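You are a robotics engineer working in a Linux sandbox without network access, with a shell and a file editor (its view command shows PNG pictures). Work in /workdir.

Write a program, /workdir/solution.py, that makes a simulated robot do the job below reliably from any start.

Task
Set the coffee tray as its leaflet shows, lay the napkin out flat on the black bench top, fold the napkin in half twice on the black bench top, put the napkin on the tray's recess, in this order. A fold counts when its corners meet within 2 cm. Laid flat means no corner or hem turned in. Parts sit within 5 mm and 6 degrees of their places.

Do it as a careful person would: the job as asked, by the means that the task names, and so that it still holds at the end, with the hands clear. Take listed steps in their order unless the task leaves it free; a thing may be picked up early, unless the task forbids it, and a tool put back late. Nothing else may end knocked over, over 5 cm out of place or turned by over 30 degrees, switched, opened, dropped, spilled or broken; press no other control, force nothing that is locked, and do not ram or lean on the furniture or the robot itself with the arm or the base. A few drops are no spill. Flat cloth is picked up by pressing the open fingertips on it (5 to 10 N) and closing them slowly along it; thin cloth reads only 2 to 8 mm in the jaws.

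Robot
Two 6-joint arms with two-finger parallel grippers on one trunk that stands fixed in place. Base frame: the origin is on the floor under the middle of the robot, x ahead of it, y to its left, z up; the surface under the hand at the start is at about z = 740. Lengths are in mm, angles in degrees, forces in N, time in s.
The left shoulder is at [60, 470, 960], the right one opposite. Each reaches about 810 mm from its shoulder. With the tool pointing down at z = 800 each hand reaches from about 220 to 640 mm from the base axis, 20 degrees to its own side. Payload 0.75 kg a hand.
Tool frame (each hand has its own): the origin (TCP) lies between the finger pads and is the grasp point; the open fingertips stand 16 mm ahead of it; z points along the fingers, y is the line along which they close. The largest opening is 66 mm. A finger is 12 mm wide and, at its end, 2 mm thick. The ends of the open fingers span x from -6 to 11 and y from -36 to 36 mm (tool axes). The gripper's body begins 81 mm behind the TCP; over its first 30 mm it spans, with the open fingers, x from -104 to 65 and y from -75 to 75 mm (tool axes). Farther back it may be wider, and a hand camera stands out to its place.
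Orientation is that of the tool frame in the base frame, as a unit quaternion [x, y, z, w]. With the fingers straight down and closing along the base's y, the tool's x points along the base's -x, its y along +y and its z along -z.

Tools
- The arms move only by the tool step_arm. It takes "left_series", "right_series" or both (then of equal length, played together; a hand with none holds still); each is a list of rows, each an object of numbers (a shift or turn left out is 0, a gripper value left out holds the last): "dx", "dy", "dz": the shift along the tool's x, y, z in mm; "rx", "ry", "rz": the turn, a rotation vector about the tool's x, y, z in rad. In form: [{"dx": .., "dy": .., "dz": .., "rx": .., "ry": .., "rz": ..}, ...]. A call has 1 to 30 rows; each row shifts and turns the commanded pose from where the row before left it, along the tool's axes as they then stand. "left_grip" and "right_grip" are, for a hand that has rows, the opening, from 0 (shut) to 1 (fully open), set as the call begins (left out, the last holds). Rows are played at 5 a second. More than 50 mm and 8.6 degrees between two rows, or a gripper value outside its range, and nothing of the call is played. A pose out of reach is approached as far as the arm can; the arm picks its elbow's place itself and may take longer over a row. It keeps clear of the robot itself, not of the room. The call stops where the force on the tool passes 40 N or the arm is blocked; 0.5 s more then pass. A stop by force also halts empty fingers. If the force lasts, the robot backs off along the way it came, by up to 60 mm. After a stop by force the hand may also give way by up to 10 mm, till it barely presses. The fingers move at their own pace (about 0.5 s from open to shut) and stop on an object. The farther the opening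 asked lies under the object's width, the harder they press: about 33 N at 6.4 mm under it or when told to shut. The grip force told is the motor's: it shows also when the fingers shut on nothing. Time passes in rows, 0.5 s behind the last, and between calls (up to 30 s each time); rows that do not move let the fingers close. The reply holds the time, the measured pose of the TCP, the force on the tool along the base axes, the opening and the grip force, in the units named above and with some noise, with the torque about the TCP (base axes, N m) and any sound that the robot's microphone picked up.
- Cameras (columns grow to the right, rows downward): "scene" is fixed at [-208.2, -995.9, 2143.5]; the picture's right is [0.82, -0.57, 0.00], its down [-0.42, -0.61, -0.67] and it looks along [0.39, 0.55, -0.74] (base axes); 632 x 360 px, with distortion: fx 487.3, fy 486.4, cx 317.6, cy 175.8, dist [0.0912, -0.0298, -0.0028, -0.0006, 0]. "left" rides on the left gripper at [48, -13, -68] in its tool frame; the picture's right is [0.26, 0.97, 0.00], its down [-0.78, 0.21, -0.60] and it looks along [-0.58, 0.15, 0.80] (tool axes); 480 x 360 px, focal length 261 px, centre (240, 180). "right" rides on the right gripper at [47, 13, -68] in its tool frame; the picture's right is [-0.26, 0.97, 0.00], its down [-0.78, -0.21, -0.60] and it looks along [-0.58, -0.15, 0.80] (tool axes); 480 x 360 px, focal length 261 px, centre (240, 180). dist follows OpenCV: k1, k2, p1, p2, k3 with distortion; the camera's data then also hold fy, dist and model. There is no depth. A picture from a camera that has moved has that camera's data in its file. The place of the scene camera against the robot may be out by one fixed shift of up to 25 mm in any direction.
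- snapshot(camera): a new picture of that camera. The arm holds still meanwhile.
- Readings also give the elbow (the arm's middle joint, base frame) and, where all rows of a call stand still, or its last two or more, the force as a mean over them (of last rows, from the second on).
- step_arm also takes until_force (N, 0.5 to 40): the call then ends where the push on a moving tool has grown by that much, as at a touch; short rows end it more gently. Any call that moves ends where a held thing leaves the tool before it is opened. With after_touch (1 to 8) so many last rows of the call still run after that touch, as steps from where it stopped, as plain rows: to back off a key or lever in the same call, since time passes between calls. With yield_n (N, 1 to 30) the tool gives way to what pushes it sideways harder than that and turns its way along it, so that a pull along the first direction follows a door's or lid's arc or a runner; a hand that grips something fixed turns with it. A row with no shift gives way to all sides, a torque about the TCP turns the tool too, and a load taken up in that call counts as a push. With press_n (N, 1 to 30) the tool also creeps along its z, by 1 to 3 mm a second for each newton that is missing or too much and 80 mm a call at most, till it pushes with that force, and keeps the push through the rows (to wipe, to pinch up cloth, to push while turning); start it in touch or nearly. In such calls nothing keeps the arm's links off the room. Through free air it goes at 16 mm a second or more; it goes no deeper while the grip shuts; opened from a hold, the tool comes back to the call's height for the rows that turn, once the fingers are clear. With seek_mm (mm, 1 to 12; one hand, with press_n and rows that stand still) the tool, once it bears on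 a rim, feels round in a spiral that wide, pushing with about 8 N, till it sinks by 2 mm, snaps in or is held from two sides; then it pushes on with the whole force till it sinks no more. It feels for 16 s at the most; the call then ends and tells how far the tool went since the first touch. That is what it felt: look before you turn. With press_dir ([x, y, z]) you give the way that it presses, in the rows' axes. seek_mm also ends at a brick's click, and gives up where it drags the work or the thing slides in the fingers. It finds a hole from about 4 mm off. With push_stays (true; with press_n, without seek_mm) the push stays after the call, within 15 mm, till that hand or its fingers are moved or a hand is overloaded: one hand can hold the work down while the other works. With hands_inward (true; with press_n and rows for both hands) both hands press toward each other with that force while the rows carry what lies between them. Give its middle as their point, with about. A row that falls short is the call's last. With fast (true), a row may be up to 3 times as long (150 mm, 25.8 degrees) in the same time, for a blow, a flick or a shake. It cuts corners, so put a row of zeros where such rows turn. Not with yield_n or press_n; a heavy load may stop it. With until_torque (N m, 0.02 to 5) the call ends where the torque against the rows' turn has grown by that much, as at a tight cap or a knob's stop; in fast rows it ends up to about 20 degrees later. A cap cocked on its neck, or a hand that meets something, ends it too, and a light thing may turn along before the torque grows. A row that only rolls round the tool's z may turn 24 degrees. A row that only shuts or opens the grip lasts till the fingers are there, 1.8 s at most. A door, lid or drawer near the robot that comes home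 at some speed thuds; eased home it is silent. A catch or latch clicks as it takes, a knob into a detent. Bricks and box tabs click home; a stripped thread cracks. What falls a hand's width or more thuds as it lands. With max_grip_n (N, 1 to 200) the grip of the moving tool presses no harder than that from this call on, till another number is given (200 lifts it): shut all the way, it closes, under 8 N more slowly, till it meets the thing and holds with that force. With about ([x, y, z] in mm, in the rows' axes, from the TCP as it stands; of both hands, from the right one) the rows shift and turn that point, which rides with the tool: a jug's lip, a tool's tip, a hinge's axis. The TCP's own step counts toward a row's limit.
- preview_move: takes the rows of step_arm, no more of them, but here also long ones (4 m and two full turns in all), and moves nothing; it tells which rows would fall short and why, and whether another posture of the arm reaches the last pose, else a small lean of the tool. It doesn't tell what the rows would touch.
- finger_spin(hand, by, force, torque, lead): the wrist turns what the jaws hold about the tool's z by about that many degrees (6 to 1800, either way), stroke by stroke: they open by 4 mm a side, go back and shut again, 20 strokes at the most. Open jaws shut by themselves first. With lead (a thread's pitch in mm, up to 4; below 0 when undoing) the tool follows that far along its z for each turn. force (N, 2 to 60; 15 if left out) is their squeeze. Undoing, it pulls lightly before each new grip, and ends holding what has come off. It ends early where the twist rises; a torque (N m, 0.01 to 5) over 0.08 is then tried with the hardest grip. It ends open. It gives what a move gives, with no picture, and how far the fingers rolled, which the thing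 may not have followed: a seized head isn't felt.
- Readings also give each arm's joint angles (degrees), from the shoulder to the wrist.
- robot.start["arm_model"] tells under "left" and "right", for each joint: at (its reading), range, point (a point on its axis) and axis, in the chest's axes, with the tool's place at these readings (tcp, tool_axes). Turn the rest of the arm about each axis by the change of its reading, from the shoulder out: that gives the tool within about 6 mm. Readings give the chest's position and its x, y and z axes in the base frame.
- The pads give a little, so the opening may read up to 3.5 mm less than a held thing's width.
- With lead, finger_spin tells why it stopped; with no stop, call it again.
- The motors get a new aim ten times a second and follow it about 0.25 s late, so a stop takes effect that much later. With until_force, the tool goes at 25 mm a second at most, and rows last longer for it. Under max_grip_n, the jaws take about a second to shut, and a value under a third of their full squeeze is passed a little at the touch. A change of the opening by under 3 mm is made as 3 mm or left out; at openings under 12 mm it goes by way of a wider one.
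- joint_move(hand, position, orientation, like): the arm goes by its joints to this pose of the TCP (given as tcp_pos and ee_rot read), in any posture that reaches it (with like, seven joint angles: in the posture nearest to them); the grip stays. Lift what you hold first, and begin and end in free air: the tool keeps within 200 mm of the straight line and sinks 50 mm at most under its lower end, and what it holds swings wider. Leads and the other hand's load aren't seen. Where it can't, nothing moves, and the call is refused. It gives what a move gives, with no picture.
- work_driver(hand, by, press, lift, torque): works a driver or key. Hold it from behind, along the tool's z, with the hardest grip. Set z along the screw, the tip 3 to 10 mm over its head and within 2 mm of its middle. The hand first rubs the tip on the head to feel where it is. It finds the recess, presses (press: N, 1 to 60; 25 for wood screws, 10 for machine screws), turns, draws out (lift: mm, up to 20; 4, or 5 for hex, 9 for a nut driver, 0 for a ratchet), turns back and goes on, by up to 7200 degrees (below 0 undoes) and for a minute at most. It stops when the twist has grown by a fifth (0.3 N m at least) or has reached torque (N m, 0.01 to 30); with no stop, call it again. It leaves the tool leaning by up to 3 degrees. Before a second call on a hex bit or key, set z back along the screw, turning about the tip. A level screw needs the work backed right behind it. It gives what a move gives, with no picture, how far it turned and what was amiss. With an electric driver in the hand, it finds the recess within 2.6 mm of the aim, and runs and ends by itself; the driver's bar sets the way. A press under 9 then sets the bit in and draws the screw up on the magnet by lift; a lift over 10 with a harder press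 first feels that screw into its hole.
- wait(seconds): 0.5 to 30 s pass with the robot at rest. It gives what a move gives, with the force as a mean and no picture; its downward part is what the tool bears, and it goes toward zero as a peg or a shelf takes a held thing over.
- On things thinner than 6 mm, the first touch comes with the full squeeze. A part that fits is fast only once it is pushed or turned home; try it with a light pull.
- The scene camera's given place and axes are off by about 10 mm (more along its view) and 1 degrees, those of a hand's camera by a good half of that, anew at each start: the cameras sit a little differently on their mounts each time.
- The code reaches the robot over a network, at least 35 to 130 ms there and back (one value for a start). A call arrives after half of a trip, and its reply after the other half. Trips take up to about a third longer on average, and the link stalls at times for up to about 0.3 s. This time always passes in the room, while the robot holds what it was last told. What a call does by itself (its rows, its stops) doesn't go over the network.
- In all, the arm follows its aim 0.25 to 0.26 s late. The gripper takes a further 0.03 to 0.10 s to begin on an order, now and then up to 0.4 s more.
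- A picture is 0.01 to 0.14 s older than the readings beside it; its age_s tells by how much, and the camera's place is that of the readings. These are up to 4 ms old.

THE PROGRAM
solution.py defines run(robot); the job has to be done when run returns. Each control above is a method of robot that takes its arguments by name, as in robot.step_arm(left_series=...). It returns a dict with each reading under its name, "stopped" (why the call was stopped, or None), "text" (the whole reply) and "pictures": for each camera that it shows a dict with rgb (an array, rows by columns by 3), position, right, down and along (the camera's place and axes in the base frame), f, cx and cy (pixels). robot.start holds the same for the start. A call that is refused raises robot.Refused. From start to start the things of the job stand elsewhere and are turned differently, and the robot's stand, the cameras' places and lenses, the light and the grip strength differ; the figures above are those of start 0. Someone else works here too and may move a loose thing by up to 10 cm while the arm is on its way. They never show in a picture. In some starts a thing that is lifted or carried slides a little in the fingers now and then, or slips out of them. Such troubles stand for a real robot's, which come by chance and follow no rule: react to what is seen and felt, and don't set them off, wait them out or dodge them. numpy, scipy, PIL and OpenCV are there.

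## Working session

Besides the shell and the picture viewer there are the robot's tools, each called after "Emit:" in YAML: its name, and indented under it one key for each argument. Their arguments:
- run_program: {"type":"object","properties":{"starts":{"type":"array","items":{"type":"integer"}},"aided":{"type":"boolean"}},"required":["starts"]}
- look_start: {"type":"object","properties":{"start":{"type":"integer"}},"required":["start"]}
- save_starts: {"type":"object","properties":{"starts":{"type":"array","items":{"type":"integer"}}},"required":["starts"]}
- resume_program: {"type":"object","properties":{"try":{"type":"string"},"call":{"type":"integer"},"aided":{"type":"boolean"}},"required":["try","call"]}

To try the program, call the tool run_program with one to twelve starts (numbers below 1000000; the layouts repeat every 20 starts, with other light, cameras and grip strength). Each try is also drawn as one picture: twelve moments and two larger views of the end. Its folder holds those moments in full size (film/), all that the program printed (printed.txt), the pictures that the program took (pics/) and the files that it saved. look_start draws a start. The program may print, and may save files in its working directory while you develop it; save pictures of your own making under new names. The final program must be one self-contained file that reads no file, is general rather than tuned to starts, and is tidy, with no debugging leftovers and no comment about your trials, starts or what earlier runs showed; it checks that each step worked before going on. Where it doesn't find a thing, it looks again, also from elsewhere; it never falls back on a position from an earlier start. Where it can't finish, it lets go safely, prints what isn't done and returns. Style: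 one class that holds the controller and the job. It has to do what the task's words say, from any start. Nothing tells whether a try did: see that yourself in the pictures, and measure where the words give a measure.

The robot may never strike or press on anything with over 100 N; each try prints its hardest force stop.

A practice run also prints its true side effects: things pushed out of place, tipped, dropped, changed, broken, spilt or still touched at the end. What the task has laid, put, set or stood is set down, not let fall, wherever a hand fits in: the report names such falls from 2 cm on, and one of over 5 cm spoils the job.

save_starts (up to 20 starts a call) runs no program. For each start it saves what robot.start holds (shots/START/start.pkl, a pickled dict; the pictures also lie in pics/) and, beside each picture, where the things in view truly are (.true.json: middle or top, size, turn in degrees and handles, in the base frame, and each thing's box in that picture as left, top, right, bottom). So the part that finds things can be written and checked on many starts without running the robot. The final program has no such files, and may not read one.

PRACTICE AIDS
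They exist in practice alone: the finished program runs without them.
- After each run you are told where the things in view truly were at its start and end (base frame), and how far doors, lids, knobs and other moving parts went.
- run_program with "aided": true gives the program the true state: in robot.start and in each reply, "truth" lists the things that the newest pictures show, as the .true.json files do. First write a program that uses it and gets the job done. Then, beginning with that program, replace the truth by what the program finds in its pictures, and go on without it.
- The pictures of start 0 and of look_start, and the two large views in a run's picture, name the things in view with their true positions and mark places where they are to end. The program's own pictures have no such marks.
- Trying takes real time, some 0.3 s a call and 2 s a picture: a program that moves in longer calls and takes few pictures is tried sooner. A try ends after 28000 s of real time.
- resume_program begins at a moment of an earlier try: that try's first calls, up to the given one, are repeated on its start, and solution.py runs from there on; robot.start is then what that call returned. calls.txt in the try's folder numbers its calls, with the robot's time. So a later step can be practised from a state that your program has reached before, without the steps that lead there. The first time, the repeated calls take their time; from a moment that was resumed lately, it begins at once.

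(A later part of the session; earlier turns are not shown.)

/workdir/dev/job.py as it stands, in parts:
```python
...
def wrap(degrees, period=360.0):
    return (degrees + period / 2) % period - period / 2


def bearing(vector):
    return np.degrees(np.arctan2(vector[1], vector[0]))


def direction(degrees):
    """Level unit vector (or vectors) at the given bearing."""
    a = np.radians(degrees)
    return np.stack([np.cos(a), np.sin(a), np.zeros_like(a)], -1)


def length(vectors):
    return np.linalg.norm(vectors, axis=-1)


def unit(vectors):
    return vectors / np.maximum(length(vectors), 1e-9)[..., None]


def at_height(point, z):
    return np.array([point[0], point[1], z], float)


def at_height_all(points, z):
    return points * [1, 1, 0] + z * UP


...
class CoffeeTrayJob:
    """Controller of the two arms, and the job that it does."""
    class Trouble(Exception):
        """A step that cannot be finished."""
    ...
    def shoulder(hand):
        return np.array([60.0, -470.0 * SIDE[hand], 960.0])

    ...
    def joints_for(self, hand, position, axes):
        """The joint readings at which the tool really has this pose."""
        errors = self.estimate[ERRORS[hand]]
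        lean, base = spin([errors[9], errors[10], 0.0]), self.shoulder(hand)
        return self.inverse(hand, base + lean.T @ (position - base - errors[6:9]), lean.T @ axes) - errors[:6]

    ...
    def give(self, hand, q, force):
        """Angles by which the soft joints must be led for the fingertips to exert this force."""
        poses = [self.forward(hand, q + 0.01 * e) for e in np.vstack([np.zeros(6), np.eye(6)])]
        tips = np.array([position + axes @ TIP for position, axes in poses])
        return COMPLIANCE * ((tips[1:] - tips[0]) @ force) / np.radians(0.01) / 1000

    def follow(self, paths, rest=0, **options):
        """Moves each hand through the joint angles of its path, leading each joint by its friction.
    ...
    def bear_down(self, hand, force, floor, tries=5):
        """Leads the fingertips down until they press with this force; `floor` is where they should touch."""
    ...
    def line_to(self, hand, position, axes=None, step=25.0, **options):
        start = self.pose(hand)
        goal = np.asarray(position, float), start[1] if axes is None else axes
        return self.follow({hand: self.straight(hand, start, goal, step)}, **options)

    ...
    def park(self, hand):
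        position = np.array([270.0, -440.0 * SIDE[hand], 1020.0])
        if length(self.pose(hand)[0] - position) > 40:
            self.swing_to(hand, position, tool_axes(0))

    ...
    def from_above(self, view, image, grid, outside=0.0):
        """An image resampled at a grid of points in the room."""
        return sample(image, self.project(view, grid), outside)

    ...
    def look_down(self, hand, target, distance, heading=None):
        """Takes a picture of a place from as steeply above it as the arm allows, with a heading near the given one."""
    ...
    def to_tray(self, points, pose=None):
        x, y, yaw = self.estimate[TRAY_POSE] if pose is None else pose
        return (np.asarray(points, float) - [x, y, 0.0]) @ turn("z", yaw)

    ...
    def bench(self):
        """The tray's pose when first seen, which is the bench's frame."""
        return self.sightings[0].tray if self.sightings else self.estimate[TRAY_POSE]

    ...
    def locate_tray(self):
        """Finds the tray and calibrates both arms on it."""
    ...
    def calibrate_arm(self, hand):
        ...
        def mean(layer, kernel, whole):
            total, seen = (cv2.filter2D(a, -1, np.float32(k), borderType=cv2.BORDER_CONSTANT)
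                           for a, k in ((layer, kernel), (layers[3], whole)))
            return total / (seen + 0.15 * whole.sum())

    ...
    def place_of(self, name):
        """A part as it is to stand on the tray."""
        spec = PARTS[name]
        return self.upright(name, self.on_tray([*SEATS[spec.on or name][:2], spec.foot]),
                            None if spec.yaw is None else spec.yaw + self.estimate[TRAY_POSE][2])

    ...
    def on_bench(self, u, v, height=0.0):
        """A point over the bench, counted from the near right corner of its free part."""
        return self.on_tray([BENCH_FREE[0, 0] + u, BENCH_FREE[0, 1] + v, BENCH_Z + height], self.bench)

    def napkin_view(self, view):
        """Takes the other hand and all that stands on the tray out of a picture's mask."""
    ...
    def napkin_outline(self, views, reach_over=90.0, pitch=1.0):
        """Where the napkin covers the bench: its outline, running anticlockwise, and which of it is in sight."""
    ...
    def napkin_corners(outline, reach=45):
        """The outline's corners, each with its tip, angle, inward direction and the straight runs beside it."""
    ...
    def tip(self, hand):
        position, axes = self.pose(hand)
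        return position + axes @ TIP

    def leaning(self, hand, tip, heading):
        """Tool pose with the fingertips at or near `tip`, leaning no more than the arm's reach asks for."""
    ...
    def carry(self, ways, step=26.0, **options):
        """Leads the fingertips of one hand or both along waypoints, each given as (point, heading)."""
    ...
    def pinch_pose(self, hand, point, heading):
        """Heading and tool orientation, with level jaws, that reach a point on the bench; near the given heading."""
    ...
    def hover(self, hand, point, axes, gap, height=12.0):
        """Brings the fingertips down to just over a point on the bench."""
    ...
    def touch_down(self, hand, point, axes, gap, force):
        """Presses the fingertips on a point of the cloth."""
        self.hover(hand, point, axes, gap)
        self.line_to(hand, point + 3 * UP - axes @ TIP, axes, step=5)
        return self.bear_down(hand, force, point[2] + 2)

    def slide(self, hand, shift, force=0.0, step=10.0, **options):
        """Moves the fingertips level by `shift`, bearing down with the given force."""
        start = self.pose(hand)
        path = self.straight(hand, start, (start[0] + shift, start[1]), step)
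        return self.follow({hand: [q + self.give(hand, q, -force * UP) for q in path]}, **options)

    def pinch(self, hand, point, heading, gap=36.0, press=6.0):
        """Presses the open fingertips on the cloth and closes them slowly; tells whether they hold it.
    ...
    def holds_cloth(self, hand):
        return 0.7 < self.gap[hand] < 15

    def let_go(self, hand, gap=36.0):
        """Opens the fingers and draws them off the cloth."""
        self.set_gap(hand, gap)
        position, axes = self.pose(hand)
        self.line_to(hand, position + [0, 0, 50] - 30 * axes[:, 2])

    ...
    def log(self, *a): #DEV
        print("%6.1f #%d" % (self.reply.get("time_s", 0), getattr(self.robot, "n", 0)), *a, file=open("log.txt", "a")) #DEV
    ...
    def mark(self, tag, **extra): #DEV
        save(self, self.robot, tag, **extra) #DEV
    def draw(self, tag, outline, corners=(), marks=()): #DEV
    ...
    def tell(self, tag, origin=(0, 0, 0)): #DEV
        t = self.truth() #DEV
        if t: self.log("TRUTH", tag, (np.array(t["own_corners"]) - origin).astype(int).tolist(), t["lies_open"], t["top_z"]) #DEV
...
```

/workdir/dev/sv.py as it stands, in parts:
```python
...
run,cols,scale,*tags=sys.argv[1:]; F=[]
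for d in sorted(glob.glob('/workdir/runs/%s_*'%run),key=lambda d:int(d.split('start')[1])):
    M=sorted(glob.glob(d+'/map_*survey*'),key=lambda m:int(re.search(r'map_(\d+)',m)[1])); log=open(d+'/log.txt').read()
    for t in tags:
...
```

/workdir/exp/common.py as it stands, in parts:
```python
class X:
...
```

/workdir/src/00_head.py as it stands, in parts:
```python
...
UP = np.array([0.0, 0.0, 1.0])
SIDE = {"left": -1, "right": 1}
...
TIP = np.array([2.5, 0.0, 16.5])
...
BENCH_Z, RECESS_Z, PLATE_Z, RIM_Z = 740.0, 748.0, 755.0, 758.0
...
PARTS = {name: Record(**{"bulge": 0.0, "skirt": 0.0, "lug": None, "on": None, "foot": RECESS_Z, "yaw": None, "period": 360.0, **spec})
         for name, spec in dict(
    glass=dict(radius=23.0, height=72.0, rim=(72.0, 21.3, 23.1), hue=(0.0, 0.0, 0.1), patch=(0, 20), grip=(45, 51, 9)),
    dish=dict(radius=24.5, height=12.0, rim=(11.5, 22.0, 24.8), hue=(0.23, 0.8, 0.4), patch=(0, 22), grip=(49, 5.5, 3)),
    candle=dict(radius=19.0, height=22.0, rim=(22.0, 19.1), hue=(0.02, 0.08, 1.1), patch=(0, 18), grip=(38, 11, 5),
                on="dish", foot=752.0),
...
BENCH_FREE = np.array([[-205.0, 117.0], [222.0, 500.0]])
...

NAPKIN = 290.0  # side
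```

View /tmp/m.png

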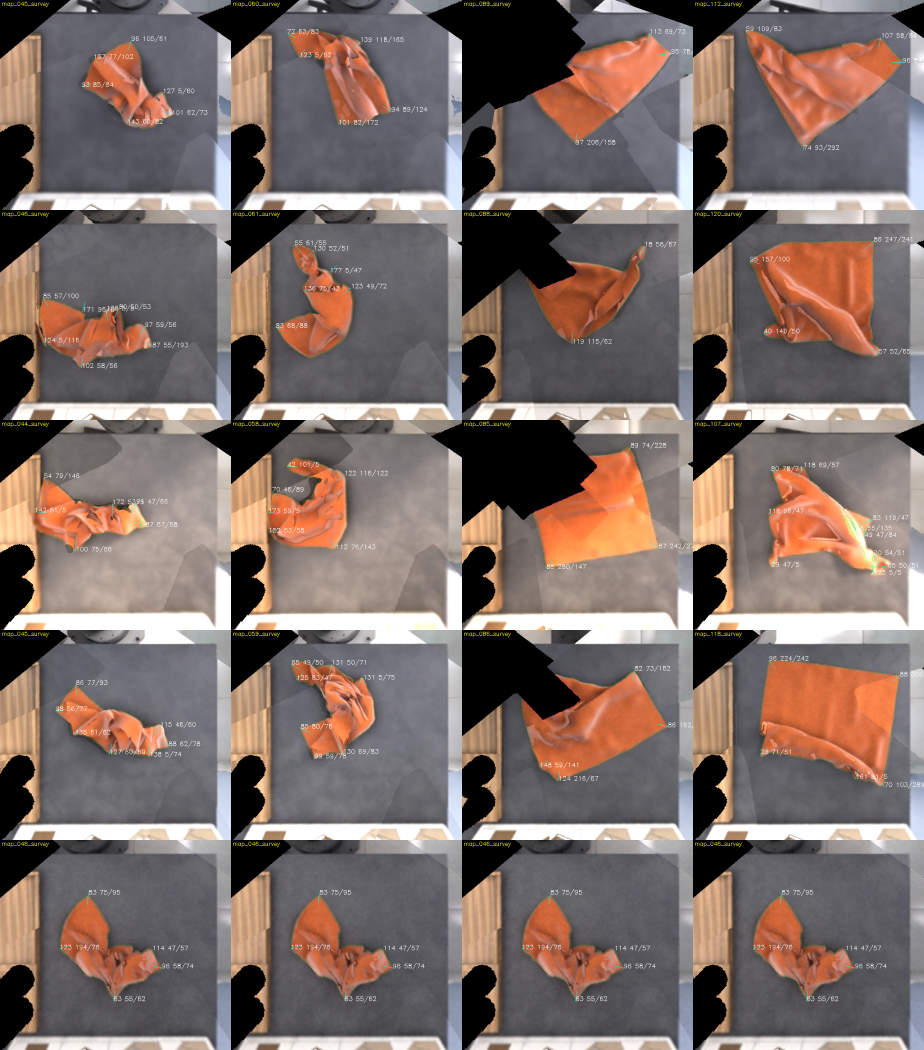

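```bash
cd /workdir; cp src/65_spread.py dev/65_spread_old.py; sed -i 's/^NAPKIN = 290.0  # side/NAPKIN = 296.0  # side/' src/00_head.py; cat > src/65_spread.py <<'E'

    # ---------------------------------------------------------------- spreading the napkin

    def survey_napkin(self):
        """The napkin's outline, seen from high above by the left hand."""
        middle, ways = (self.on_bench(215, 190), (-50, 25)) if self.gap["right"] > 20 else (self.on_bench(270, 240), (-20, 40))
        ways = sorted(ways, key=lambda way: abs(wrap(way - self.heading.get("left", 0))))
        outline = self.napkin_outline([self.napkin_view(self.look_down("left", middle, 470, way)) for way in ways])
        self.draw("survey", outline, self.napkin_corners(outline) if outline else []); self.tell("survey %.2f" % (outline.area / NAPKIN ** 2 if outline else 0)) #DEV
        if outline is None:
            raise self.Trouble("the napkin is not on the bench")
        return outline

    @staticmethod
    def corner_flaw(corner):
        """How unlike a true, flat corner of the napkin a corner of its outline is."""
        return min(abs(corner.angle - 89) + 3 * corner.blunt + 0.4 * max(0, 90 - min(corner.runs)), 70)

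    def corner_at(self, hand, corner):
        """Looks at a corner again from near by; None if it is no longer there."""
        target = corner.tip - 20 * unit(at_height(corner.tip - self.shoulder(hand), 0))
        view = self.napkin_view(self.look_down(hand, target, 270))
        outline = self.napkin_outline([view])
        corners = [c for c in self.napkin_corners(outline) if length(c.tip - corner.tip) < 25] if outline else []
        self.draw("near", outline, corners, [corner.tip]) #DEV
        if corners:
            return min(corners, key=lambda c: length(c.tip - corner.tip))
        around = corner.tip + 30 * direction(np.arange(0, 360, 30))
        hidden = self.from_above(view, view.free, around[None]).min() < 0.99
        return corner if hidden or outline and length(outline.points - corner.tip).min() < 10 else None

    @staticmethod
    def hold_point(corner, deeper=0.0):
        """Where both fingers land on the cloth at a corner."""
        return corner.tip + (np.clip(26 / np.tan(np.radians(corner.angle / 2)), 26, 36) + deeper) * corner.inward

    def within_reach(self, hand, corner, askew=90.0):
        pose = self.pinch_pose(hand, self.hold_point(corner), bearing(corner.inward))
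        return pose is not None and abs(wrap(pose[0] - bearing(corner.inward), 180)) <= askew

    def take_corner(self, hand, corner):
        """Pinches the napkin at a corner."""
        for attempt in range(3):
            corner = self.corner_at(hand, corner)
            if corner is None or not self.within_reach(hand, corner):
                return False
            if self.pinch(hand, self.hold_point(corner, 4.0 * attempt), bearing(corner.inward), 36 + 4 * attempt, 6 + attempt):
                return True
            self.let_go(hand)
        return False

    def tow_route(self, corner, goal):
        """The cheapest way for a corner to `goal`, tip first, as a bend and a straight run: cost, points and bearings."""
        routes, start = [], corner.tip + 24 * corner.inward
        for slant, radius, side in itertools.product((0, 35, -35), (55.0, 30.0), (1, -1)):
            points, ways = [start], [bearing(-corner.inward) + slant]
            while length(goal - points[-1]) > 8 and len(points) < 90:
                off, most = wrap(bearing(goal - points[-1]) - ways[-1]), np.degrees(8 / radius)
                ways.append(ways[-1] + (off if abs(off) < most else side * most))
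                points.append(points[-1] + 8 * direction(ways[-1]))
            local = self.to_tray(np.array(points), self.bench)[:, :2]
            inside = np.all(local > BENCH_FREE[0] + [8, 20]) and np.all(local < BENCH_FREE[1] - [50, 14])
            if inside and len(points) < 90 and abs(ways[-1] - ways[0]) < 280:
                cost = 0.15 * (abs(ways[-1] - ways[0]) + abs(slant)) + 0.7 * len(points) + 100 / radius
                routes.append(Record(cost=cost, points=points + [goal], ways=np.array(ways + ways[-1:]) - slant))
        return min(routes, key=lambda route: route.cost, default=None)

    def tow(self, route, force=7.0):
        """Presses the left fingertips on the cloth and draws it along a route."""
        rolls = np.array([bearing(p - self.shoulder("left")) for p in route.points]) - route.ways
        ways = route.ways + 180 * np.round((rolls.max() + rolls.min()) / 360)
        self.touch_down("left", route.points[0], self.leaning("left", route.points[0], ways[0])[1], 22.0, force)
        path = [self.joints_for("left", *self.leaning("left", p + 2 * UP, way)) for p, way in zip(route.points, ways)]
        path = [q for k, q in enumerate(path[:-1]) if k % 2 or abs(ways[k] - ways[k + 1]) > 3] + path[-1:]
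        self.follow({"left": [q + self.give("left", q, -force * UP) for q in path]}, rest=1)
        self.heading["left"] = ways[-1]
        self.line_to("left", self.pose("left")[0] + 50 * UP)

    def first_corner(self, outline):
        """The best corner for the right hand, towed into its reach if need be, and the outline as it then lies."""
        goal = self.on_bench(32, 46)
        for _ in range(3):
            options = []
            for corner in self.napkin_corners(outline):
                if self.within_reach("right", corner, 24):
                    options.append((self.corner_flaw(corner), corner, None))
                elif route := self.tow_route(corner, goal):
                    options.append((self.corner_flaw(corner) + route.cost, corner, route))
            if not options:
                break
            cost, corner, route = min(options, key=lambda option: option[0])
            self.log("first", round(cost), (corner.tip - self.on_bench(0, 0))[:2].round(), "tow" if route else "") #DEV
            if route is None:
                return corner, outline
            self.tow(route)
            outline = self.survey_napkin()
            near = [c for c in self.napkin_corners(outline) if length(c.tip - goal) < 60 and self.within_reach("right", c, 45)]
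            if near:
                return min(near, key=self.corner_flaw), outline
        return None, outline

    def second_corner(self, outline, first):
        """The best corner for the left hand; and 1 or -1 if a hem runs to it from the first, anticlockwise or not."""
        options = []
        for corner in self.napkin_corners(outline):
            span = length(first - corner.tip)
            if span > 190 and self.within_reach("left", corner):
                askew = [np.degrees(np.arccos(np.clip(side @ unit(first - corner.tip), -1, 1))) for side in corner.sides]
                k = int(np.argmin(askew))
                flaw = self.corner_flaw(corner) + 0.6 * askew[k] + 0.1 * max(0, 200 - corner.runs[k]) + 0.2 * max(0, 250 - span)
                if flaw < 42 and span < NAPKIN + 20:
                    options.append((flaw - 8 * (k == 0), corner, 2 * k - 1))
                else:
                    options.append((100 + self.corner_flaw(corner) - 0.3 * span + 100, corner, 0))
        return min(options, key=lambda option: option[0])[1:] if options else (None, 0)

    def hoist(self, spacing, stroke, heading):
        """Lifts the napkin with both hands, and leads them side by side through the given depths and heights."""
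        left, right = self.tip("left"), self.tip("right")
        line, across = unit(at_height(left - right, 0)), direction(90.0)
        middle = at_height(0.5 * (left + right), BENCH_Z + stroke[0][1] + 25)
        ways = {}
        for hand, side in SIDE.items():
            ways[hand] = [(middle - side * spacing / 2 * line, self.heading[hand])]
            ways[hand] += [(self.on_bench(u, 55 + spacing / 2, z) - side * spacing / 2 * across, heading * side) for u, z in stroke]
        return self.carry(ways, rest=1) and all(map(self.holds_cloth, SIDE))

    def lay_toward(self, spacing):
        """Lays the napkin down toward the robot, by the two points that the hands hold."""
        laid = self.hoist(spacing, ((375, 300), (375, 295), (375, 290), (325, 240), (85, 12), (50, 4)), 45.0)
        self.tell("laid %d" % spacing) #DEV
        return laid

    def lay_away(self, spacing):
        """Lays the napkin down away from the robot, so that its free side comes to lie nearest."""
        self.hoist(spacing, ((60, 310), (0, 305), (0, 300), (0, 295), (50, 240), (165, 125), (210, 85)), 125.0)
        self.tell("away %d" % spacing) #DEV

    def release(self):
        """Lets go with the right hand, then sets down what the left one holds."""
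        if self.gap["right"] < 20:
            self.let_go("right")
        self.park("right")
        if self.gap["left"] < 20:
            if self.tip("left")[2] > BENCH_Z + 25 and self.holds_cloth("left"):
                u, v, _ = self.tip("left") - self.on_bench(0, 0)
                self.carry({"left": [(self.on_bench(np.clip(u + 30, 120, 300), np.clip(v, 120, 300), 14), self.heading["left"])]})
            self.let_go("left")

    def heap_up(self, outline):
        """Picks the napkin up anywhere and lays it out in the middle of the bench."""
        points = 0.5 * (outline.points[::40] + outline.points.mean(0))
        for point in sorted(at_height_all(points, BENCH_Z), key=lambda p: length(p - self.on_bench(215, 190)))[:4]:
            if self.pinch("left", point, bearing(point - self.shoulder("left")), 44.0):
                way = [point + 300 * UP, self.on_bench(300, 260, 300), self.on_bench(130, 130, 14)]
                self.carry({"left": [(place, self.heading["left"]) for place in way]})
                return

    def lay_again(self, outline):
        """Takes the napkin by its two best corners and lays it anew; what trails comes down flat."""
        first, outline = self.first_corner(outline)
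        if first is None:
            return self.heap_up(outline)
        place, true = first.tip, self.corner_flaw(first) < 25
        second, hem = self.second_corner(outline, place)
        if second is None:
            return self.heap_up(outline)
        self.park("left")
        if not self.take_corner("right", first):
            return
        for turn_ in range(3):
            self.log("pair", round(self.corner_flaw(first)), true, second and round(self.corner_flaw(second)), hem) #DEV
            if second is None or not self.take_corner("left", second):
                return
            spacing = 246.0 if hem else np.clip(length(self.tip("left") - self.tip("right")), 205, 290)
            if hem > 0 or not true or turn_ == 2:
                return self.lay_away(spacing)
            if not self.lay_toward(spacing) or hem < 0:
                return
            self.let_go("left")
            place = at_height(self.tip("right"), BENCH_Z) - 26 * direction(self.heading["right"])
            second, hem = self.second_corner(self.survey_napkin(), place)

    def square_of(self, outline):
        """The outline's outermost points along the diagonals of its square, from the near right one anticlockwise."""
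        box = cv2.minAreaRect(outline.points[:, :2].astype(np.float32))
        ways = direction(wrap(box[2], 90) + np.array([225.0, 315.0, 45.0, 135.0]))
        return at_height_all(outline.points[(outline.points @ ways.T).argmax(0)], BENCH_Z)

    def drag(self, point, shift, skim=0.0):
        """Draws the napkin along by the left hand's shut fingertips, which first skim up to `point` over it."""
        way = unit(shift)
        heading = bearing(way) + (0 if way @ (point - self.shoulder("left")) > 0 else 180)
        poses = [self.pinch_pose("left", place, heading) for place in (point - skim * way, point + shift)]
        if None in poses:
            return False
        self.heading["left"], axes = max(poses, key=lambda pose: pose[1][2, 2])
        self.hover("left", point - skim * way, axes, 0, 4.0)
        self.line_to("left", point + 3 * UP - axes @ TIP, axes, step=10, rest=1)
        self.bear_down("left", 4.0, BENCH_Z + 2)
        self.slide("left", shift, 4.0, rest=1)
        self.line_to("left", self.pose("left")[0] + 45 * UP)
        return True
E
cat > exp/flat3.py <<'E'
exec(open('/workdir/exp/common.py').read())
def run(robot):
    robot=Rec(robot); J=CoffeeTrayJob(robot)
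    J.locate_tray()
    for h in SIDE: J.calibrate_arm(h); J.park(h)
    J.done=list(PARTS); J.parts={n:J.place_of(n) for n in PARTS}
    J.mark('cal'); x=X(J,robot)
    for k in range(8):
        o=J.survey_napkin(); J.mark('c%d'%k)
        K=J.napkin_corners(o)
        if o.area>0.88*NAPKIN**2 and sum(J.corner_flaw(c)<30 for c in K)>=4: break
        if k<7: J.lay_again(o); J.release()
E
python3 dev/build.py exp/flat3.py
cat > dev/cy.py <<'E'
"cy.py RUN cols scale [starts]: per start one row of the survey maps at checkpoints c0,c1..."
import sys,glob,re,cv2,numpy as np
run,cols,scale=sys.argv[1],int(sys.argv[2]),float(sys.argv[3]); rows=[]
for d in sorted(glob.glob('/workdir/runs/%s_*'%run),key=lambda d:int(d.split('start')[1])):
    if sys.argv[4:] and d.split('start')[1] not in sys.argv[4:]: continue
    M=sorted(glob.glob(d+'/map_*survey*'),key=lambda m:int(re.search(r'map_(\d+)',m)[1])); log=open(d+'/log.txt').read(); row=[]
    for t,n in re.findall(r'CHECKPOINT (c\d+) call (\d+)',log)[1:cols+1]:
        im=cv2.imread([f for f in M if int(re.search(r'map_(\d+)',f)[1])<=int(n)][-1])[10:430,50:500]
        im=cv2.resize(im,None,fx=scale,fy=scale,interpolation=cv2.INTER_AREA); cv2.putText(im,d.split('start')[1]+' '+t,(2,im.shape[0]-4),0,.45,(0,255,255)); row.append(im)
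    if row: rows.append(np.hstack(row+[0*row[0]]*(cols-len(row))))
cv2.imwrite('/tmp/m.png',np.vstack(rows))
E
cat > dev/st.py <<'E'
"st.py RUN: one line per start: the story of the spreading"
import sys,glob,re
for d in sorted(glob.glob('/workdir/runs/%s_*'%sys.argv[1]),key=lambda d:int(d.split('start')[1])):
    out=[]; last=''
    for l in open(d+'/log.txt'):
        w=l.split()[2:]
        if w[:2]==['TRUTH','survey']: last='%s/%s'%(w[2],w[-2])
        elif w[0]=='CHECKPOINT' and re.match(r'c\d',w[1]): out.append('\n  [%s #%s %s]'%(w[1],w[3],last))
        elif w[0]=='first': out.append('1st%s%s'%(w[1],'tow' if w[-1]=='tow' else ''))
        elif w[0]=='pair': out.append('(%s,%s,h%s)'%(w[1],w[3],w[4]))
        elif w[0]=='firm': out.append(w[1][0].upper()+w[2])
        elif w[0]=='TRUTH' and w[1] in('laid','away'): out.append(w[1]+w[2]+':'+w[-2])
        elif w[0]=='STOPPED': out.append('STOP:'+('slip' if 'left the tool' in l else 'arms' if 'other arm' in l else 'force' if 'force on' in l else 'reach'))
        elif w[0]=='note': out.append(' '.join(w[1:]))
    print(d.split('_')[1],' '.join(out))
E
```

```text
(no output)
```

Emit:
run_program:
  starts: [2,4,13,5,9,0]
  aided: true

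```text
start 2: the program ran to its end; ended at 658 s after 329 calls; force stops 0; side effects: none; picture: runs/052_start2/film.png
truly, at the start (base frame, mm): small water glass middle [723.0, -265.0, 776.0], turned 140.0 degrees; brass candle dish middle [681.0, -425.0, 746.0], turned 75.0 degrees; mini pumpkin middle [696.0, -350.0, 763.0], turned 99.0 degrees; red sugar pot middle [354.0, -461.0, 759.0], turned -77.0 degrees; little cream jug middle [536.0, -343.0, 766.0], turned 96.0 degrees; little saucer middle [430.0, -359.0, 748.0], turned 71.0 degrees; green coffee cup middle [300.0, -361.0, 765.0], turned -79.0 degrees; wooden sugar lid middle [494.0, -455.0, 753.0], turned -147.0 degrees; night light candle middle [602.0, -407.0, 751.0], turned 108.0 degrees; napkin middle [416.0, 140.0, 760.0], its own corners [[466.0, 237.0, 741.0], [413.0, 145.0, 741.0], [336.0, 71.0, 741.0], [308.0, 143.0, 741.0]], 22% lying open; black bench top top [545.0, -67.0, 740.0], turned 90.0 degrees; tray's recess top [391.0, -172.0, 748.0], turned -90.0 degrees; oak coffee tray middle [460.0, -172.0, 749.0], turned -90.0 degrees; pin frog middle [315.0, -535.0, 750.0], turned -90.0 degrees; raffia spool middle [395.0, -535.0, 754.0], turned -90.0 degrees; stem tape middle [475.0, -535.0, 749.0], turned -90.0 degrees
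truly, at the end (base frame, mm): small water glass middle [723.0, -265.0, 776.0], turned 140.0 degrees; brass candle dish middle [681.0, -425.0, 746.0], turned 75.0 degrees; mini pumpkin middle [696.0, -350.0, 763.0], turned 99.0 degrees; red sugar pot middle [354.0, -461.0, 759.0], turned -77.0 degrees; little cream jug middle [536.0, -343.0, 766.0], turned 96.0 degrees; little saucer middle [430.0, -359.0, 748.0], turned 71.0 degrees; green coffee cup middle [300.0, -361.0, 765.0], turned -79.0 degrees; wooden sugar lid middle [494.0, -455.0, 753.0], turned -147.0 degrees; night light candle middle [602.0, -407.0, 751.0], turned 108.0 degrees; napkin middle [460.0, 90.0, 756.0], its own corners [[437.0, -32.0, 741.0], [378.0, 169.0, 768.0], [491.0, 245.0, 741.0], [485.0, 8.0, 758.0]], 23% lying open; black bench top top [545.0, -67.0, 740.0], turned 90.0 degrees; tray's recess top [391.0, -172.0, 748.0], turned -90.0 degrees; pin frog middle [315.0, -535.0, 750.0], turned -90.0 degrees; raffia spool middle [395.0, -535.0, 754.0], turned -90.0 degrees; stem tape middle [475.0, -535.0, 749.0], turned -90.0 degrees; oak coffee tray middle [460.0, -172.0, 749.0], turned -90.0 degrees
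truly, parts that move: brown box inner wall turns from 90 (shut) to 0 (open) degrees: -0 at the start, -0 to -0 on the way, -0 at the end

start 4: the program ran to its end; ended at 695 s after 336 calls; force stops 0; side effects: none; picture: runs/052_start4/film.png
truly, at the start (base frame, mm): small water glass middle [683.0, -231.0, 776.0], turned 0.0 degrees; brass candle dish middle [420.0, -241.0, 746.0], turned -72.0 degrees; mini pumpkin middle [682.0, -311.0, 763.0], turned -70.0 degrees; red sugar pot middle [596.0, -243.0, 759.0], turned 176.0 degrees; little cream jug middle [295.0, -237.0, 766.0], turned -77.0 degrees; little saucer middle [389.0, -357.0, 748.0], turned -179.0 degrees; green coffee cup middle [300.0, -314.0, 765.0], turned -94.0 degrees; wooden sugar lid middle [507.0, -251.0, 753.0], turned -83.0 degrees; night light candle middle [527.0, -328.0, 751.0], turned -95.0 degrees; napkin middle [486.0, 178.0, 761.0], its own corners [[517.0, 292.0, 745.0], [486.0, 199.0, 741.0], [412.0, 49.0, 741.0], [525.0, 215.0, 771.0]], 26% lying open; black bench top top [545.0, 33.0, 740.0], turned 90.0 degrees; tray's recess top [391.0, -72.0, 748.0], turned -90.0 degrees; oak coffee tray middle [460.0, -72.0, 749.0], turned -90.0 degrees; raffia spool middle [395.0, -435.0, 754.0], turned -90.0 degrees; pin frog middle [315.0, -435.0, 750.0], turned -90.0 degrees; stem tape middle [475.0, -435.0, 749.0], turned -90.0 degrees
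truly, at the end (base frame, mm): small water glass middle [683.0, -231.0, 776.0], turned 0.0 degrees; brass candle dish middle [420.0, -241.0, 746.0], turned -72.0 degrees; mini pumpkin middle [682.0, -311.0, 763.0], turned -70.0 degrees; red sugar pot middle [596.0, -243.0, 759.0], turned 176.0 degrees; little cream jug middle [295.0, -237.0, 766.0], turned -77.0 degrees; little saucer middle [389.0, -357.0, 748.0], turned -179.0 degrees; green coffee cup middle [300.0, -314.0, 765.0], turned -94.0 degrees; wooden sugar lid middle [507.0, -251.0, 753.0], turned -83.0 degrees; night light candle middle [527.0, -328.0, 751.0], turned -95.0 degrees; napkin middle [470.0, 251.0, 756.0], its own corners [[463.0, 332.0, 742.0], [438.0, 299.0, 741.0], [519.0, 151.0, 741.0], [416.0, 115.0, 741.0]], 25% lying open; black bench top top [545.0, 33.0, 740.0], turned 90.0 degrees; tray's recess top [391.0, -72.0, 748.0], turned -90.0 degrees; pin frog middle [315.0, -435.0, 750.0], turned -90.0 degrees; raffia spool middle [395.0, -435.0, 754.0], turned -90.0 degrees; brown box right front ear middle [317.0, -592.0, 741.0], turned to -0.0 degrees (shut 90.0, open 0.0); brown box inner wall middle [430.0, -532.0, 741.0], turned to -0.0 degrees (shut 90.0, open 0.0)
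truly, parts that move: brown box right front ear turns from 90 (shut) to 0 (open) degrees: -0 at the start, -0 to -0 on the way, -0 at the end; brown box inner wall turns from 90 (shut) to 0 (open) degrees: -0 at the start, -0 to -0 on the way, -0 at the end

start 13: the program ran to its end; ended at 611 s after 310 calls; force stops 0; side effects: none; picture: runs/052_start13/film.png
truly, at the start (base frame, mm): small water glass middle [597.0, -153.0, 776.0], turned -92.0 degrees; brass candle dish middle [509.0, -164.0, 746.0], turned -83.0 degrees; mini pumpkin middle [604.0, -225.0, 763.0], turned -86.0 degrees; red sugar pot middle [414.0, -143.0, 759.0], turned -74.0 degrees; little cream jug middle [334.0, -129.0, 766.0], turned 69.0 degrees; little saucer middle [387.0, -220.0, 748.0], turned -90.0 degrees; green coffee cup middle [300.0, -226.0, 765.0], turned 106.0 degrees; wooden sugar lid middle [471.0, -234.0, 753.0], turned 0.0 degrees; night light candle middle [682.0, -209.0, 751.0], turned 21.0 degrees; napkin middle [478.0, 300.0, 755.0], its own corners [[500.0, 413.0, 741.0], [460.0, 335.0, 741.0], [339.0, 251.0, 741.0], [481.0, 225.0, 745.0]], 26% lying open; black bench top top [545.0, 133.0, 740.0], turned 90.0 degrees; tray's recess top [391.0, 28.0, 748.0], turned -90.0 degrees; oak coffee tray middle [460.0, 28.0, 749.0], turned -90.0 degrees; pin frog middle [315.0, -335.0, 750.0], turned -90.0 degrees; raffia spool middle [395.0, -335.0, 754.0], turned -90.0 degrees; stem tape middle [475.0, -335.0, 749.0], turned -90.0 degrees
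truly, at the end (base frame, mm): small water glass middle [597.0, -153.0, 776.0], turned -92.0 degrees; brass candle dish middle [509.0, -164.0, 746.0], turned -83.0 degrees; red sugar pot middle [414.0, -143.0, 759.0], turned -74.0 degrees; little cream jug middle [334.0, -129.0, 766.0], turned 69.0 degrees; little saucer middle [387.0, -220.0, 748.0], turned -90.0 degrees; green coffee cup middle [300.0, -226.0, 765.0], turned 106.0 degrees; wooden sugar lid middle [471.0, -234.0, 753.0], turned 0.0 degrees; night light candle middle [682.0, -209.0, 751.0], turned 21.0 degrees; napkin middle [455.0, 296.0, 754.0], its own corners [[350.0, 365.0, 741.0], [442.0, 312.0, 741.0], [504.0, 338.0, 743.0], [596.0, 312.0, 742.0]], 28% lying open; black bench top top [545.0, 133.0, 740.0], turned 90.0 degrees; tray's recess top [391.0, 28.0, 748.0], turned -90.0 degrees; brown box right front ear middle [317.0, -492.0, 741.0], turned to -0.0 degrees (shut 90.0, open 0.0); pin frog middle [315.0, -335.0, 750.0], turned -90.0 degrees; raffia spool middle [395.0, -335.0, 754.0], turned -90.0 degrees; brown box inner wall middle [430.0, -432.0, 741.0], turned to -0.0 degrees (shut 90.0, open 0.0); brown box wall top middle [430.0, -461.0, 741.0], turned to -0.0 degrees (shut 90.0, open 0.0)
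truly, parts that move: brown box right front ear turns from 90 (shut) to 0 (open) degrees: -0 at the start, -0 to -0 on the way, -0 at the end; brown box inner wall turns from 90 (shut) to 0 (open) degrees: -0 at the start, -0 to -0 on the way, -0 at the end; brown box wall top turns from 90 (shut) to 0 (open) degrees: -0 at the start, -0 to -0 on the way, -0 at the end

start 5: the program ran to its end; ended at 682 s after 338 calls; force stops 1, the hardest at 40 N; side effects: none; picture: runs/052_start5/film.png
truly, at the start (base frame, mm): small water glass middle [592.0, -371.0, 776.0], turned -83.0 degrees; brass candle dish middle [503.0, -337.0, 746.0], turned -104.0 degrees; mini pumpkin middle [707.0, -294.0, 763.0], turned 153.0 degrees; red sugar pot middle [420.0, -341.0, 759.0], turned -178.0 degrees; little cream jug middle [336.0, -332.0, 766.0], turned -57.0 degrees; little saucer middle [422.0, -421.0, 748.0], turned -30.0 degrees; green coffee cup middle [322.0, -438.0, 765.0], turned -36.0 degrees; wooden sugar lid middle [747.0, -380.0, 753.0], turned -152.0 degrees; night light candle middle [532.0, -440.0, 751.0], turned 93.0 degrees; napkin middle [428.0, 58.0, 759.0], its own corners [[449.0, 180.0, 742.0], [434.0, 80.0, 741.0], [342.0, -50.0, 741.0], [469.0, 58.0, 751.0]], 22% lying open; black bench top top [545.0, -67.0, 740.0], turned 90.0 degrees; tray's recess top [391.0, -172.0, 748.0], turned -90.0 degrees; oak coffee tray middle [460.0, -172.0, 749.0], turned -90.0 degrees; raffia spool middle [395.0, -535.0, 754.0], turned -90.0 degrees; pin frog middle [315.0, -535.0, 750.0], turned -90.0 degrees; stem tape middle [475.0, -535.0, 749.0], turned -90.0 degrees
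truly, at the end (base frame, mm): small water glass middle [592.0, -371.0, 776.0], turned -83.0 degrees; mini pumpkin middle [707.0, -294.0, 763.0], turned 153.0 degrees; red sugar pot middle [420.0, -341.0, 759.0], turned -178.0 degrees; little cream jug middle [336.0, -332.0, 766.0], turned -57.0 degrees; little saucer middle [422.0, -421.0, 748.0], turned -30.0 degrees; green coffee cup middle [322.0, -438.0, 765.0], turned -36.0 degrees; wooden sugar lid middle [747.0, -380.0, 753.0], turned -152.0 degrees; night light candle middle [532.0, -440.0, 751.0], turned 93.0 degrees; napkin middle [464.0, 145.0, 752.0], its own corners [[548.0, 224.0, 749.0], [500.0, -20.0, 741.0], [472.0, 220.0, 741.0], [381.0, 194.0, 757.0]], 26% lying open; black bench top top [545.0, -67.0, 740.0], turned 90.0 degrees; tray's recess top [391.0, -172.0, 748.0], turned -90.0 degrees; pin frog middle [315.0, -535.0, 750.0], turned -90.0 degrees; raffia spool middle [395.0, -535.0, 754.0], turned -90.0 degrees; stem tape middle [475.0, -535.0, 749.0], turned -90.0 degrees; oak coffee tray middle [460.0, -172.0, 749.0], turned -90.0 degrees; brown box inner wall middle [430.0, -632.0, 741.0], turned to -0.0 degrees (shut 90.0, open 0.0)
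truly, parts that move: brown box inner wall turns from 90 (shut) to 0 (open) degrees: -0 at the start, -0 to -0 on the way, -0 at the end

start 9: the program ran to its end; ended at 861 s after 411 calls; force stops 0; side effects: none; picture: runs/052_start9/film.png
truly, at the start (base frame, mm): small water glass middle [655.0, -232.0, 776.0], turned 85.0 degrees; brass candle dish middle [545.0, -262.0, 746.0], turned -76.0 degrees; mini pumpkin middle [637.0, -310.0, 763.0], turned 86.0 degrees; red sugar pot middle [436.0, -243.0, 759.0], turned -80.0 degrees; little cream jug middle [318.0, -225.0, 766.0], turned 0.0 degrees; little saucer middle [377.0, -318.0, 748.0], turned -89.0 degrees; green coffee cup middle [287.0, -314.0, 765.0], turned 41.0 degrees; wooden sugar lid middle [466.0, -325.0, 753.0], turned -92.0 degrees; night light candle middle [563.0, -327.0, 751.0], turned 88.0 degrees; napkin middle [432.0, 214.0, 758.0], its own corners [[474.0, 328.0, 741.0], [439.0, 239.0, 741.0], [337.0, 124.0, 741.0], [447.0, 203.0, 775.0]], 22% lying open; black bench top top [545.0, 33.0, 740.0], turned 90.0 degrees; tray's recess top [391.0, -72.0, 748.0], turned -90.0 degrees; oak coffee tray middle [460.0, -72.0, 749.0], turned -90.0 degrees; raffia spool middle [395.0, -435.0, 754.0], turned -90.0 degrees; pin frog middle [315.0, -435.0, 750.0], turned -90.0 degrees; stem tape middle [475.0, -435.0, 749.0], turned -90.0 degrees
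truly, at the end (base frame, mm): small water glass middle [655.0, -232.0, 776.0], turned 85.0 degrees; brass candle dish middle [545.0, -262.0, 746.0], turned -76.0 degrees; mini pumpkin middle [637.0, -310.0, 763.0], turned 86.0 degrees; red sugar pot middle [436.0, -243.0, 759.0], turned -80.0 degrees; little cream jug middle [318.0, -225.0, 766.0], turned 0.0 degrees; little saucer middle [377.0, -318.0, 748.0], turned -89.0 degrees; green coffee cup middle [287.0, -314.0, 765.0], turned 41.0 degrees; wooden sugar lid middle [466.0, -325.0, 753.0], turned -92.0 degrees; night light candle middle [563.0, -327.0, 751.0], turned 88.0 degrees; napkin middle [422.0, 224.0, 748.0], its own corners [[464.0, 95.0, 742.0], [352.0, 96.0, 761.0], [347.0, 315.0, 759.0], [505.0, 348.0, 767.0]], 51% lying open; black bench top top [545.0, 33.0, 740.0], turned 90.0 degrees; tray's recess top [391.0, -72.0, 748.0], turned -90.0 degrees; pin frog middle [315.0, -435.0, 750.0], turned -90.0 degrees; raffia spool middle [395.0, -435.0, 754.0], turned -90.0 degrees; brown box right front ear middle [317.0, -592.0, 741.0], turned to -0.0 degrees (shut 90.0, open 0.0); brown box inner wall middle [430.0, -532.0, 741.0], turned to -0.0 degrees (shut 90.0, open 0.0)
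truly, parts that move: brown box inner wall turns from 90 (shut) to 0 (open) degrees: -0 at the start, -0 to -0 on the way, -0 at the end; brown box right front ear turns from 90 (shut) to 0 (open) degrees: -0 at the start, -0 to -0 on the way, -0 at the end; brown box front wall turns from 90 (shut) to 0 (open) degrees: -0 at the start, -0 to -0 on the way, -0 at the end; brown box right side turns from 90 (shut) to 0 (open) degrees: -0 at the start, -0 to -0 on the way, -0 at the end; brown box left front ear turns from 90 (shut) to 0 (open) degrees: -0 at the start, -0 to -0 on the way, -0 at the end

start 0: the program ran to its end; ended at 904 s after 425 calls; force stops 1, the hardest at 40 N; side effects: none; picture: runs/052_start0/film.png
truly, at the start (base frame, mm): small water glass middle [610.0, -238.0, 776.0], turned -57.0 degrees; brass candle dish middle [503.0, -238.0, 746.0], turned -80.0 degrees; mini pumpkin middle [724.0, -266.0, 763.0], turned -94.0 degrees; red sugar pot middle [415.0, -242.0, 759.0], turned -90.0 degrees; little cream jug middle [333.0, -235.0, 766.0], turned -163.0 degrees; little saucer middle [381.0, -321.0, 748.0], turned -96.0 degrees; green coffee cup middle [298.0, -318.0, 765.0], turned -84.0 degrees; wooden sugar lid middle [482.0, -319.0, 753.0], turned -84.0 degrees; night light candle middle [590.0, -313.0, 751.0], turned -112.0 degrees; napkin middle [500.0, 206.0, 757.0], its own corners [[496.0, 313.0, 742.0], [491.0, 222.0, 740.0], [450.0, 119.0, 741.0], [461.0, 116.0, 743.0]], 21% lying open; black bench top top [545.0, 33.0, 740.0], turned 90.0 degrees; tray's recess top [391.0, -72.0, 748.0], turned -90.0 degrees; oak coffee tray middle [460.0, -72.0, 749.0], turned -90.0 degrees; raffia spool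 middle [395.0, -435.0, 754.0], turned -90.0 degrees; pin frog middle [315.0, -435.0, 750.0], turned -90.0 degrees; stem tape middle [475.0, -435.0, 749.0], turned -90.0 degrees
truly, at the end (base frame, mm): small water glass middle [610.0, -238.0, 776.0], turned -57.0 degrees; brass candle dish middle [503.0, -238.0, 746.0], turned -80.0 degrees; mini pumpkin middle [724.0, -266.0, 763.0], turned -94.0 degrees; red sugar pot middle [415.0, -242.0, 759.0], turned -90.0 degrees; little cream jug middle [333.0, -235.0, 766.0], turned -163.0 degrees; little saucer middle [381.0, -321.0, 748.0], turned -96.0 degrees; green coffee cup middle [298.0, -318.0, 765.0], turned -84.0 degrees; wooden sugar lid middle [482.0, -319.0, 753.0], turned -84.0 degrees; night light candle middle [590.0, -313.0, 751.0], turned -112.0 degrees; napkin middle [467.0, 202.0, 755.0], its own corners [[493.0, 349.0, 741.0], [389.0, 229.0, 748.0], [468.0, 117.0, 749.0], [375.0, 203.0, 749.0]], 24% lying open; black bench top top [545.0, 33.0, 740.0], turned 90.0 degrees; tray's recess top [391.0, -72.0, 748.0], turned -90.0 degrees; pin frog middle [315.0, -435.0, 750.0], turned -90.0 degrees; raffia spool middle [395.0, -435.0, 754.0], turned -90.0 degrees; brown box right front ear middle [317.0, -592.0, 741.0], turned to -0.0 degrees (shut 90.0, open 0.0); brown box inner wall middle [430.0, -532.0, 741.0], turned to -0.0 degrees (shut 90.0, open 0.0)
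truly, parts that move: brown box right front ear turns from 90 (shut) to 0 (open) degrees: -0 at the start, -0 to -0 on the way, -0 at the end; brown box inner wall turns from 90 (shut) to 0 (open) degrees: -0 at the start, -0 to -0 on the way, -0 at the end; brown box wall top turns from 90 (shut) to 0 (open) degrees: -0 at the start, -0 to -0 on the way, -0 at the end
```

```bash
cd /workdir; python3 dev/st.py 052; python3 dev/cy.py 052 7 0.4
```

```text
start0 
  [c0 #45 0.21/0.21] 1st71tow R3.7 (24,23,h0) L8.5 laid220:0.32 (24,23,h0) L0.7 L2.7 laid232:0.33 (24,19,h1) L0.0 L1.4 away246:0.19 
  [c1 #149 0.23/0.24] 1st60tow R2.4 (40,44,h0) L1.7 away205:0.42 
  [c2 #193 0.48/0.49] 1st78tow 1st50 R8.5 (50,70,h0) L6.8 STOP:force away205:0.14 
  [c3 #240 0.18/0.17] 1st52tow L6.1 
  [c4 #266 0.21/0.22] 1st63tow R7.5 (67,33,h0) L1.7 away205:0.18 
  [c5 #311 0.20/0.21] 1st75tow R2.7 (21,31,h0) L2.0 laid205:0.26 (21,34,h0) L2.4 laid205:0.28 (21,38,h0) L2.7 away205:0.24 
  [c6 #391 0.26/0.27] 1st47 R2.4 (47,70,h0) L8.5 away205:0.19 
  [c7 #424 0.23/0.24]
start2 
  [c0 #45 0.23/0.22] 1st19 R2.4 (19,33,h0) L3.1 laid205:0.33 (19,42,h0) L2.2 laid205:0.34 (19,70,h0) L4.4 away205:0.3 
  [c1 #111 0.40/0.4] 1st54tow R1.9 (20,22,h1) L1.7 away246:0.38 
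  [c2 #156 0.46/0.45] 1st44 R3.2 (44,36,h0) L6.6 away256:0.22 
  [c3 #187 0.26/0.27] 1st70 R0.0 R0.0 R4.9 (70,70,h0) STOP:reach 
  [c4 #230 0.28/0.29] 1st33 R2.4 (33,46,h0) L8.2 away256:0.22 
  [c5 #263 0.25/0.27] 1st70 R1.9 (70,70,h0) L2.6 away232:0.22 
  [c6 #295 0.25/0.26] 1st34 R1.9 (34,70,h0) L1.9 away205:0.2 
  [c7 #329 0.22/0.23]
start4 
  [c0 #46 0.25/0.26] 1st76tow 1st72tow L8.0 
  [c1 #84 0.23/0.24] 1st41 R2.1 (41,47,h0) L3.5 away205:0.32 
  [c2 #116 0.44/0.42] 1st33tow R2.1 (12,53,h0) L2.1 laid205:0.59 (12,27,h1) L1.8 away246:0.4 
  [c3 #180 0.46/0.46] 1st42 R0.0 R2.1 (42,42,h0) L2.8 away205:0.37 
  [c4 #226 0.41/0.41] 1st32 R1.8 (32,46,h0) L4.5 away205:0.27 
  [c5 #259 0.29/0.29] 1st33 R0.0 R1.8 (33,35,h0) L8.4 away205:0.19 
  [c6 #304 0.25/0.27] 1st70 R3.1 (70,31,h0) L8.0 away205:0.2 
  [c7 #336 0.24/0.25]
start5 
  [c0 #44 0.22/0.22] 1st35 L3.8 
  [c1 #59 0.19/0.2] 1st42 R5.0 (42,59,h0) L2.0 away205:0.26 
  [c2 #91 0.31/0.31] 1st23 R1.5 (23,33,h0) L2.2 laid205:0.65 (23,7,h1) L2.2 away246:0.43 
  [c3 #140 0.49/0.48] 1st19 R2.0 (19,28,h1) STOP:arms STOP:arms STOP:arms 
  [c4 #159 0.35/0.48] 1st79tow STOP:arms STOP:arms STOP:arms STOP:arms 1st99tow STOP:arms STOP:arms STOP:arms STOP:arms STOP:arms STOP:arms STOP:arms STOP:arms STOP:arms STOP:arms 1st100tow STOP:arms STOP:arms STOP:arms STOP:arms STOP:arms STOP:arms STOP:arms STOP:arms STOP:arms STOP:arms L3.4 STOP:arms 
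  [c5 #214 0.39/0.39] 1st17 R2.2 (17,28,h1) L2.1 STOP:force away246:0.15 
  [c6 #249 0.19/0.2] 1st63tow R0.0 R1.7 (19,18,h0) L2.2 laid205:0.38 (19,48,h0) L5.5 laid227:0.28 (19,49,h0) L2.9 away215:0.22 
  [c7 #338 0.25/0.26]
start9 
  [c0 #45 0.21/0.22] 1st15 R2.2 (15,18,h0) L2.4 laid205:0.32 (15,38,h0) L2.7 laid209:0.61 (15,8,h0) L2.0 away290:0.31 
  [c1 #111 0.33/0.35] 1st71tow R0.0 R2.0 (36,5,h-1) L2.1 away246:0.5 
  [c2 #167 0.60/0.61] 1st60 R2.2 (60,29,h1) L2.9 away246:0.3 STOP:reach 
  [c3 #201 0.34/0.34] 1st60tow R3.5 (18,33,h0) L7.7 laid205:0.45 (18,38,h0) L5.6 laid240:0.47 (18,41,h0) L3.6 away221:0.34 
  [c4 #280 0.36/0.38] 1st83tow R4.8 (33,42,h0) L7.1 away205:0.27 
  [c5 #323 0.35/0.36] 1st65tow R4.2 (32,30,h1) L2.4 away246:0.28 
  [c6 #367 0.35/0.36] 1st57tow R2.0 (27,38,h0) L4.2 away223:0.44 
  [c7 #411 0.51/0.51]
start13 
  [c0 #46 0.26/0.26] 1st38tow 1st21tow 1st23tow L3.2 
  [c1 #94 0.22/0.23] 1st54tow 1st46tow 
  [c2 #126 0.31/0.31] 1st37tow 
  [c3 #145 0.31/0.32] 1st53tow 
  [c4 #165 0.31/0.31] 1st57tow 1st59tow 1st73tow L3.2 
  [c5 #215 0.22/0.23] 1st44tow R4.5 (25,28,h1) L2.2 away246:0.28 
  [c6 #260 0.36/0.35] 1st47tow 1st34tow 1st35tow L1.7 
  [c7 #310 0.26/0.28]
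```

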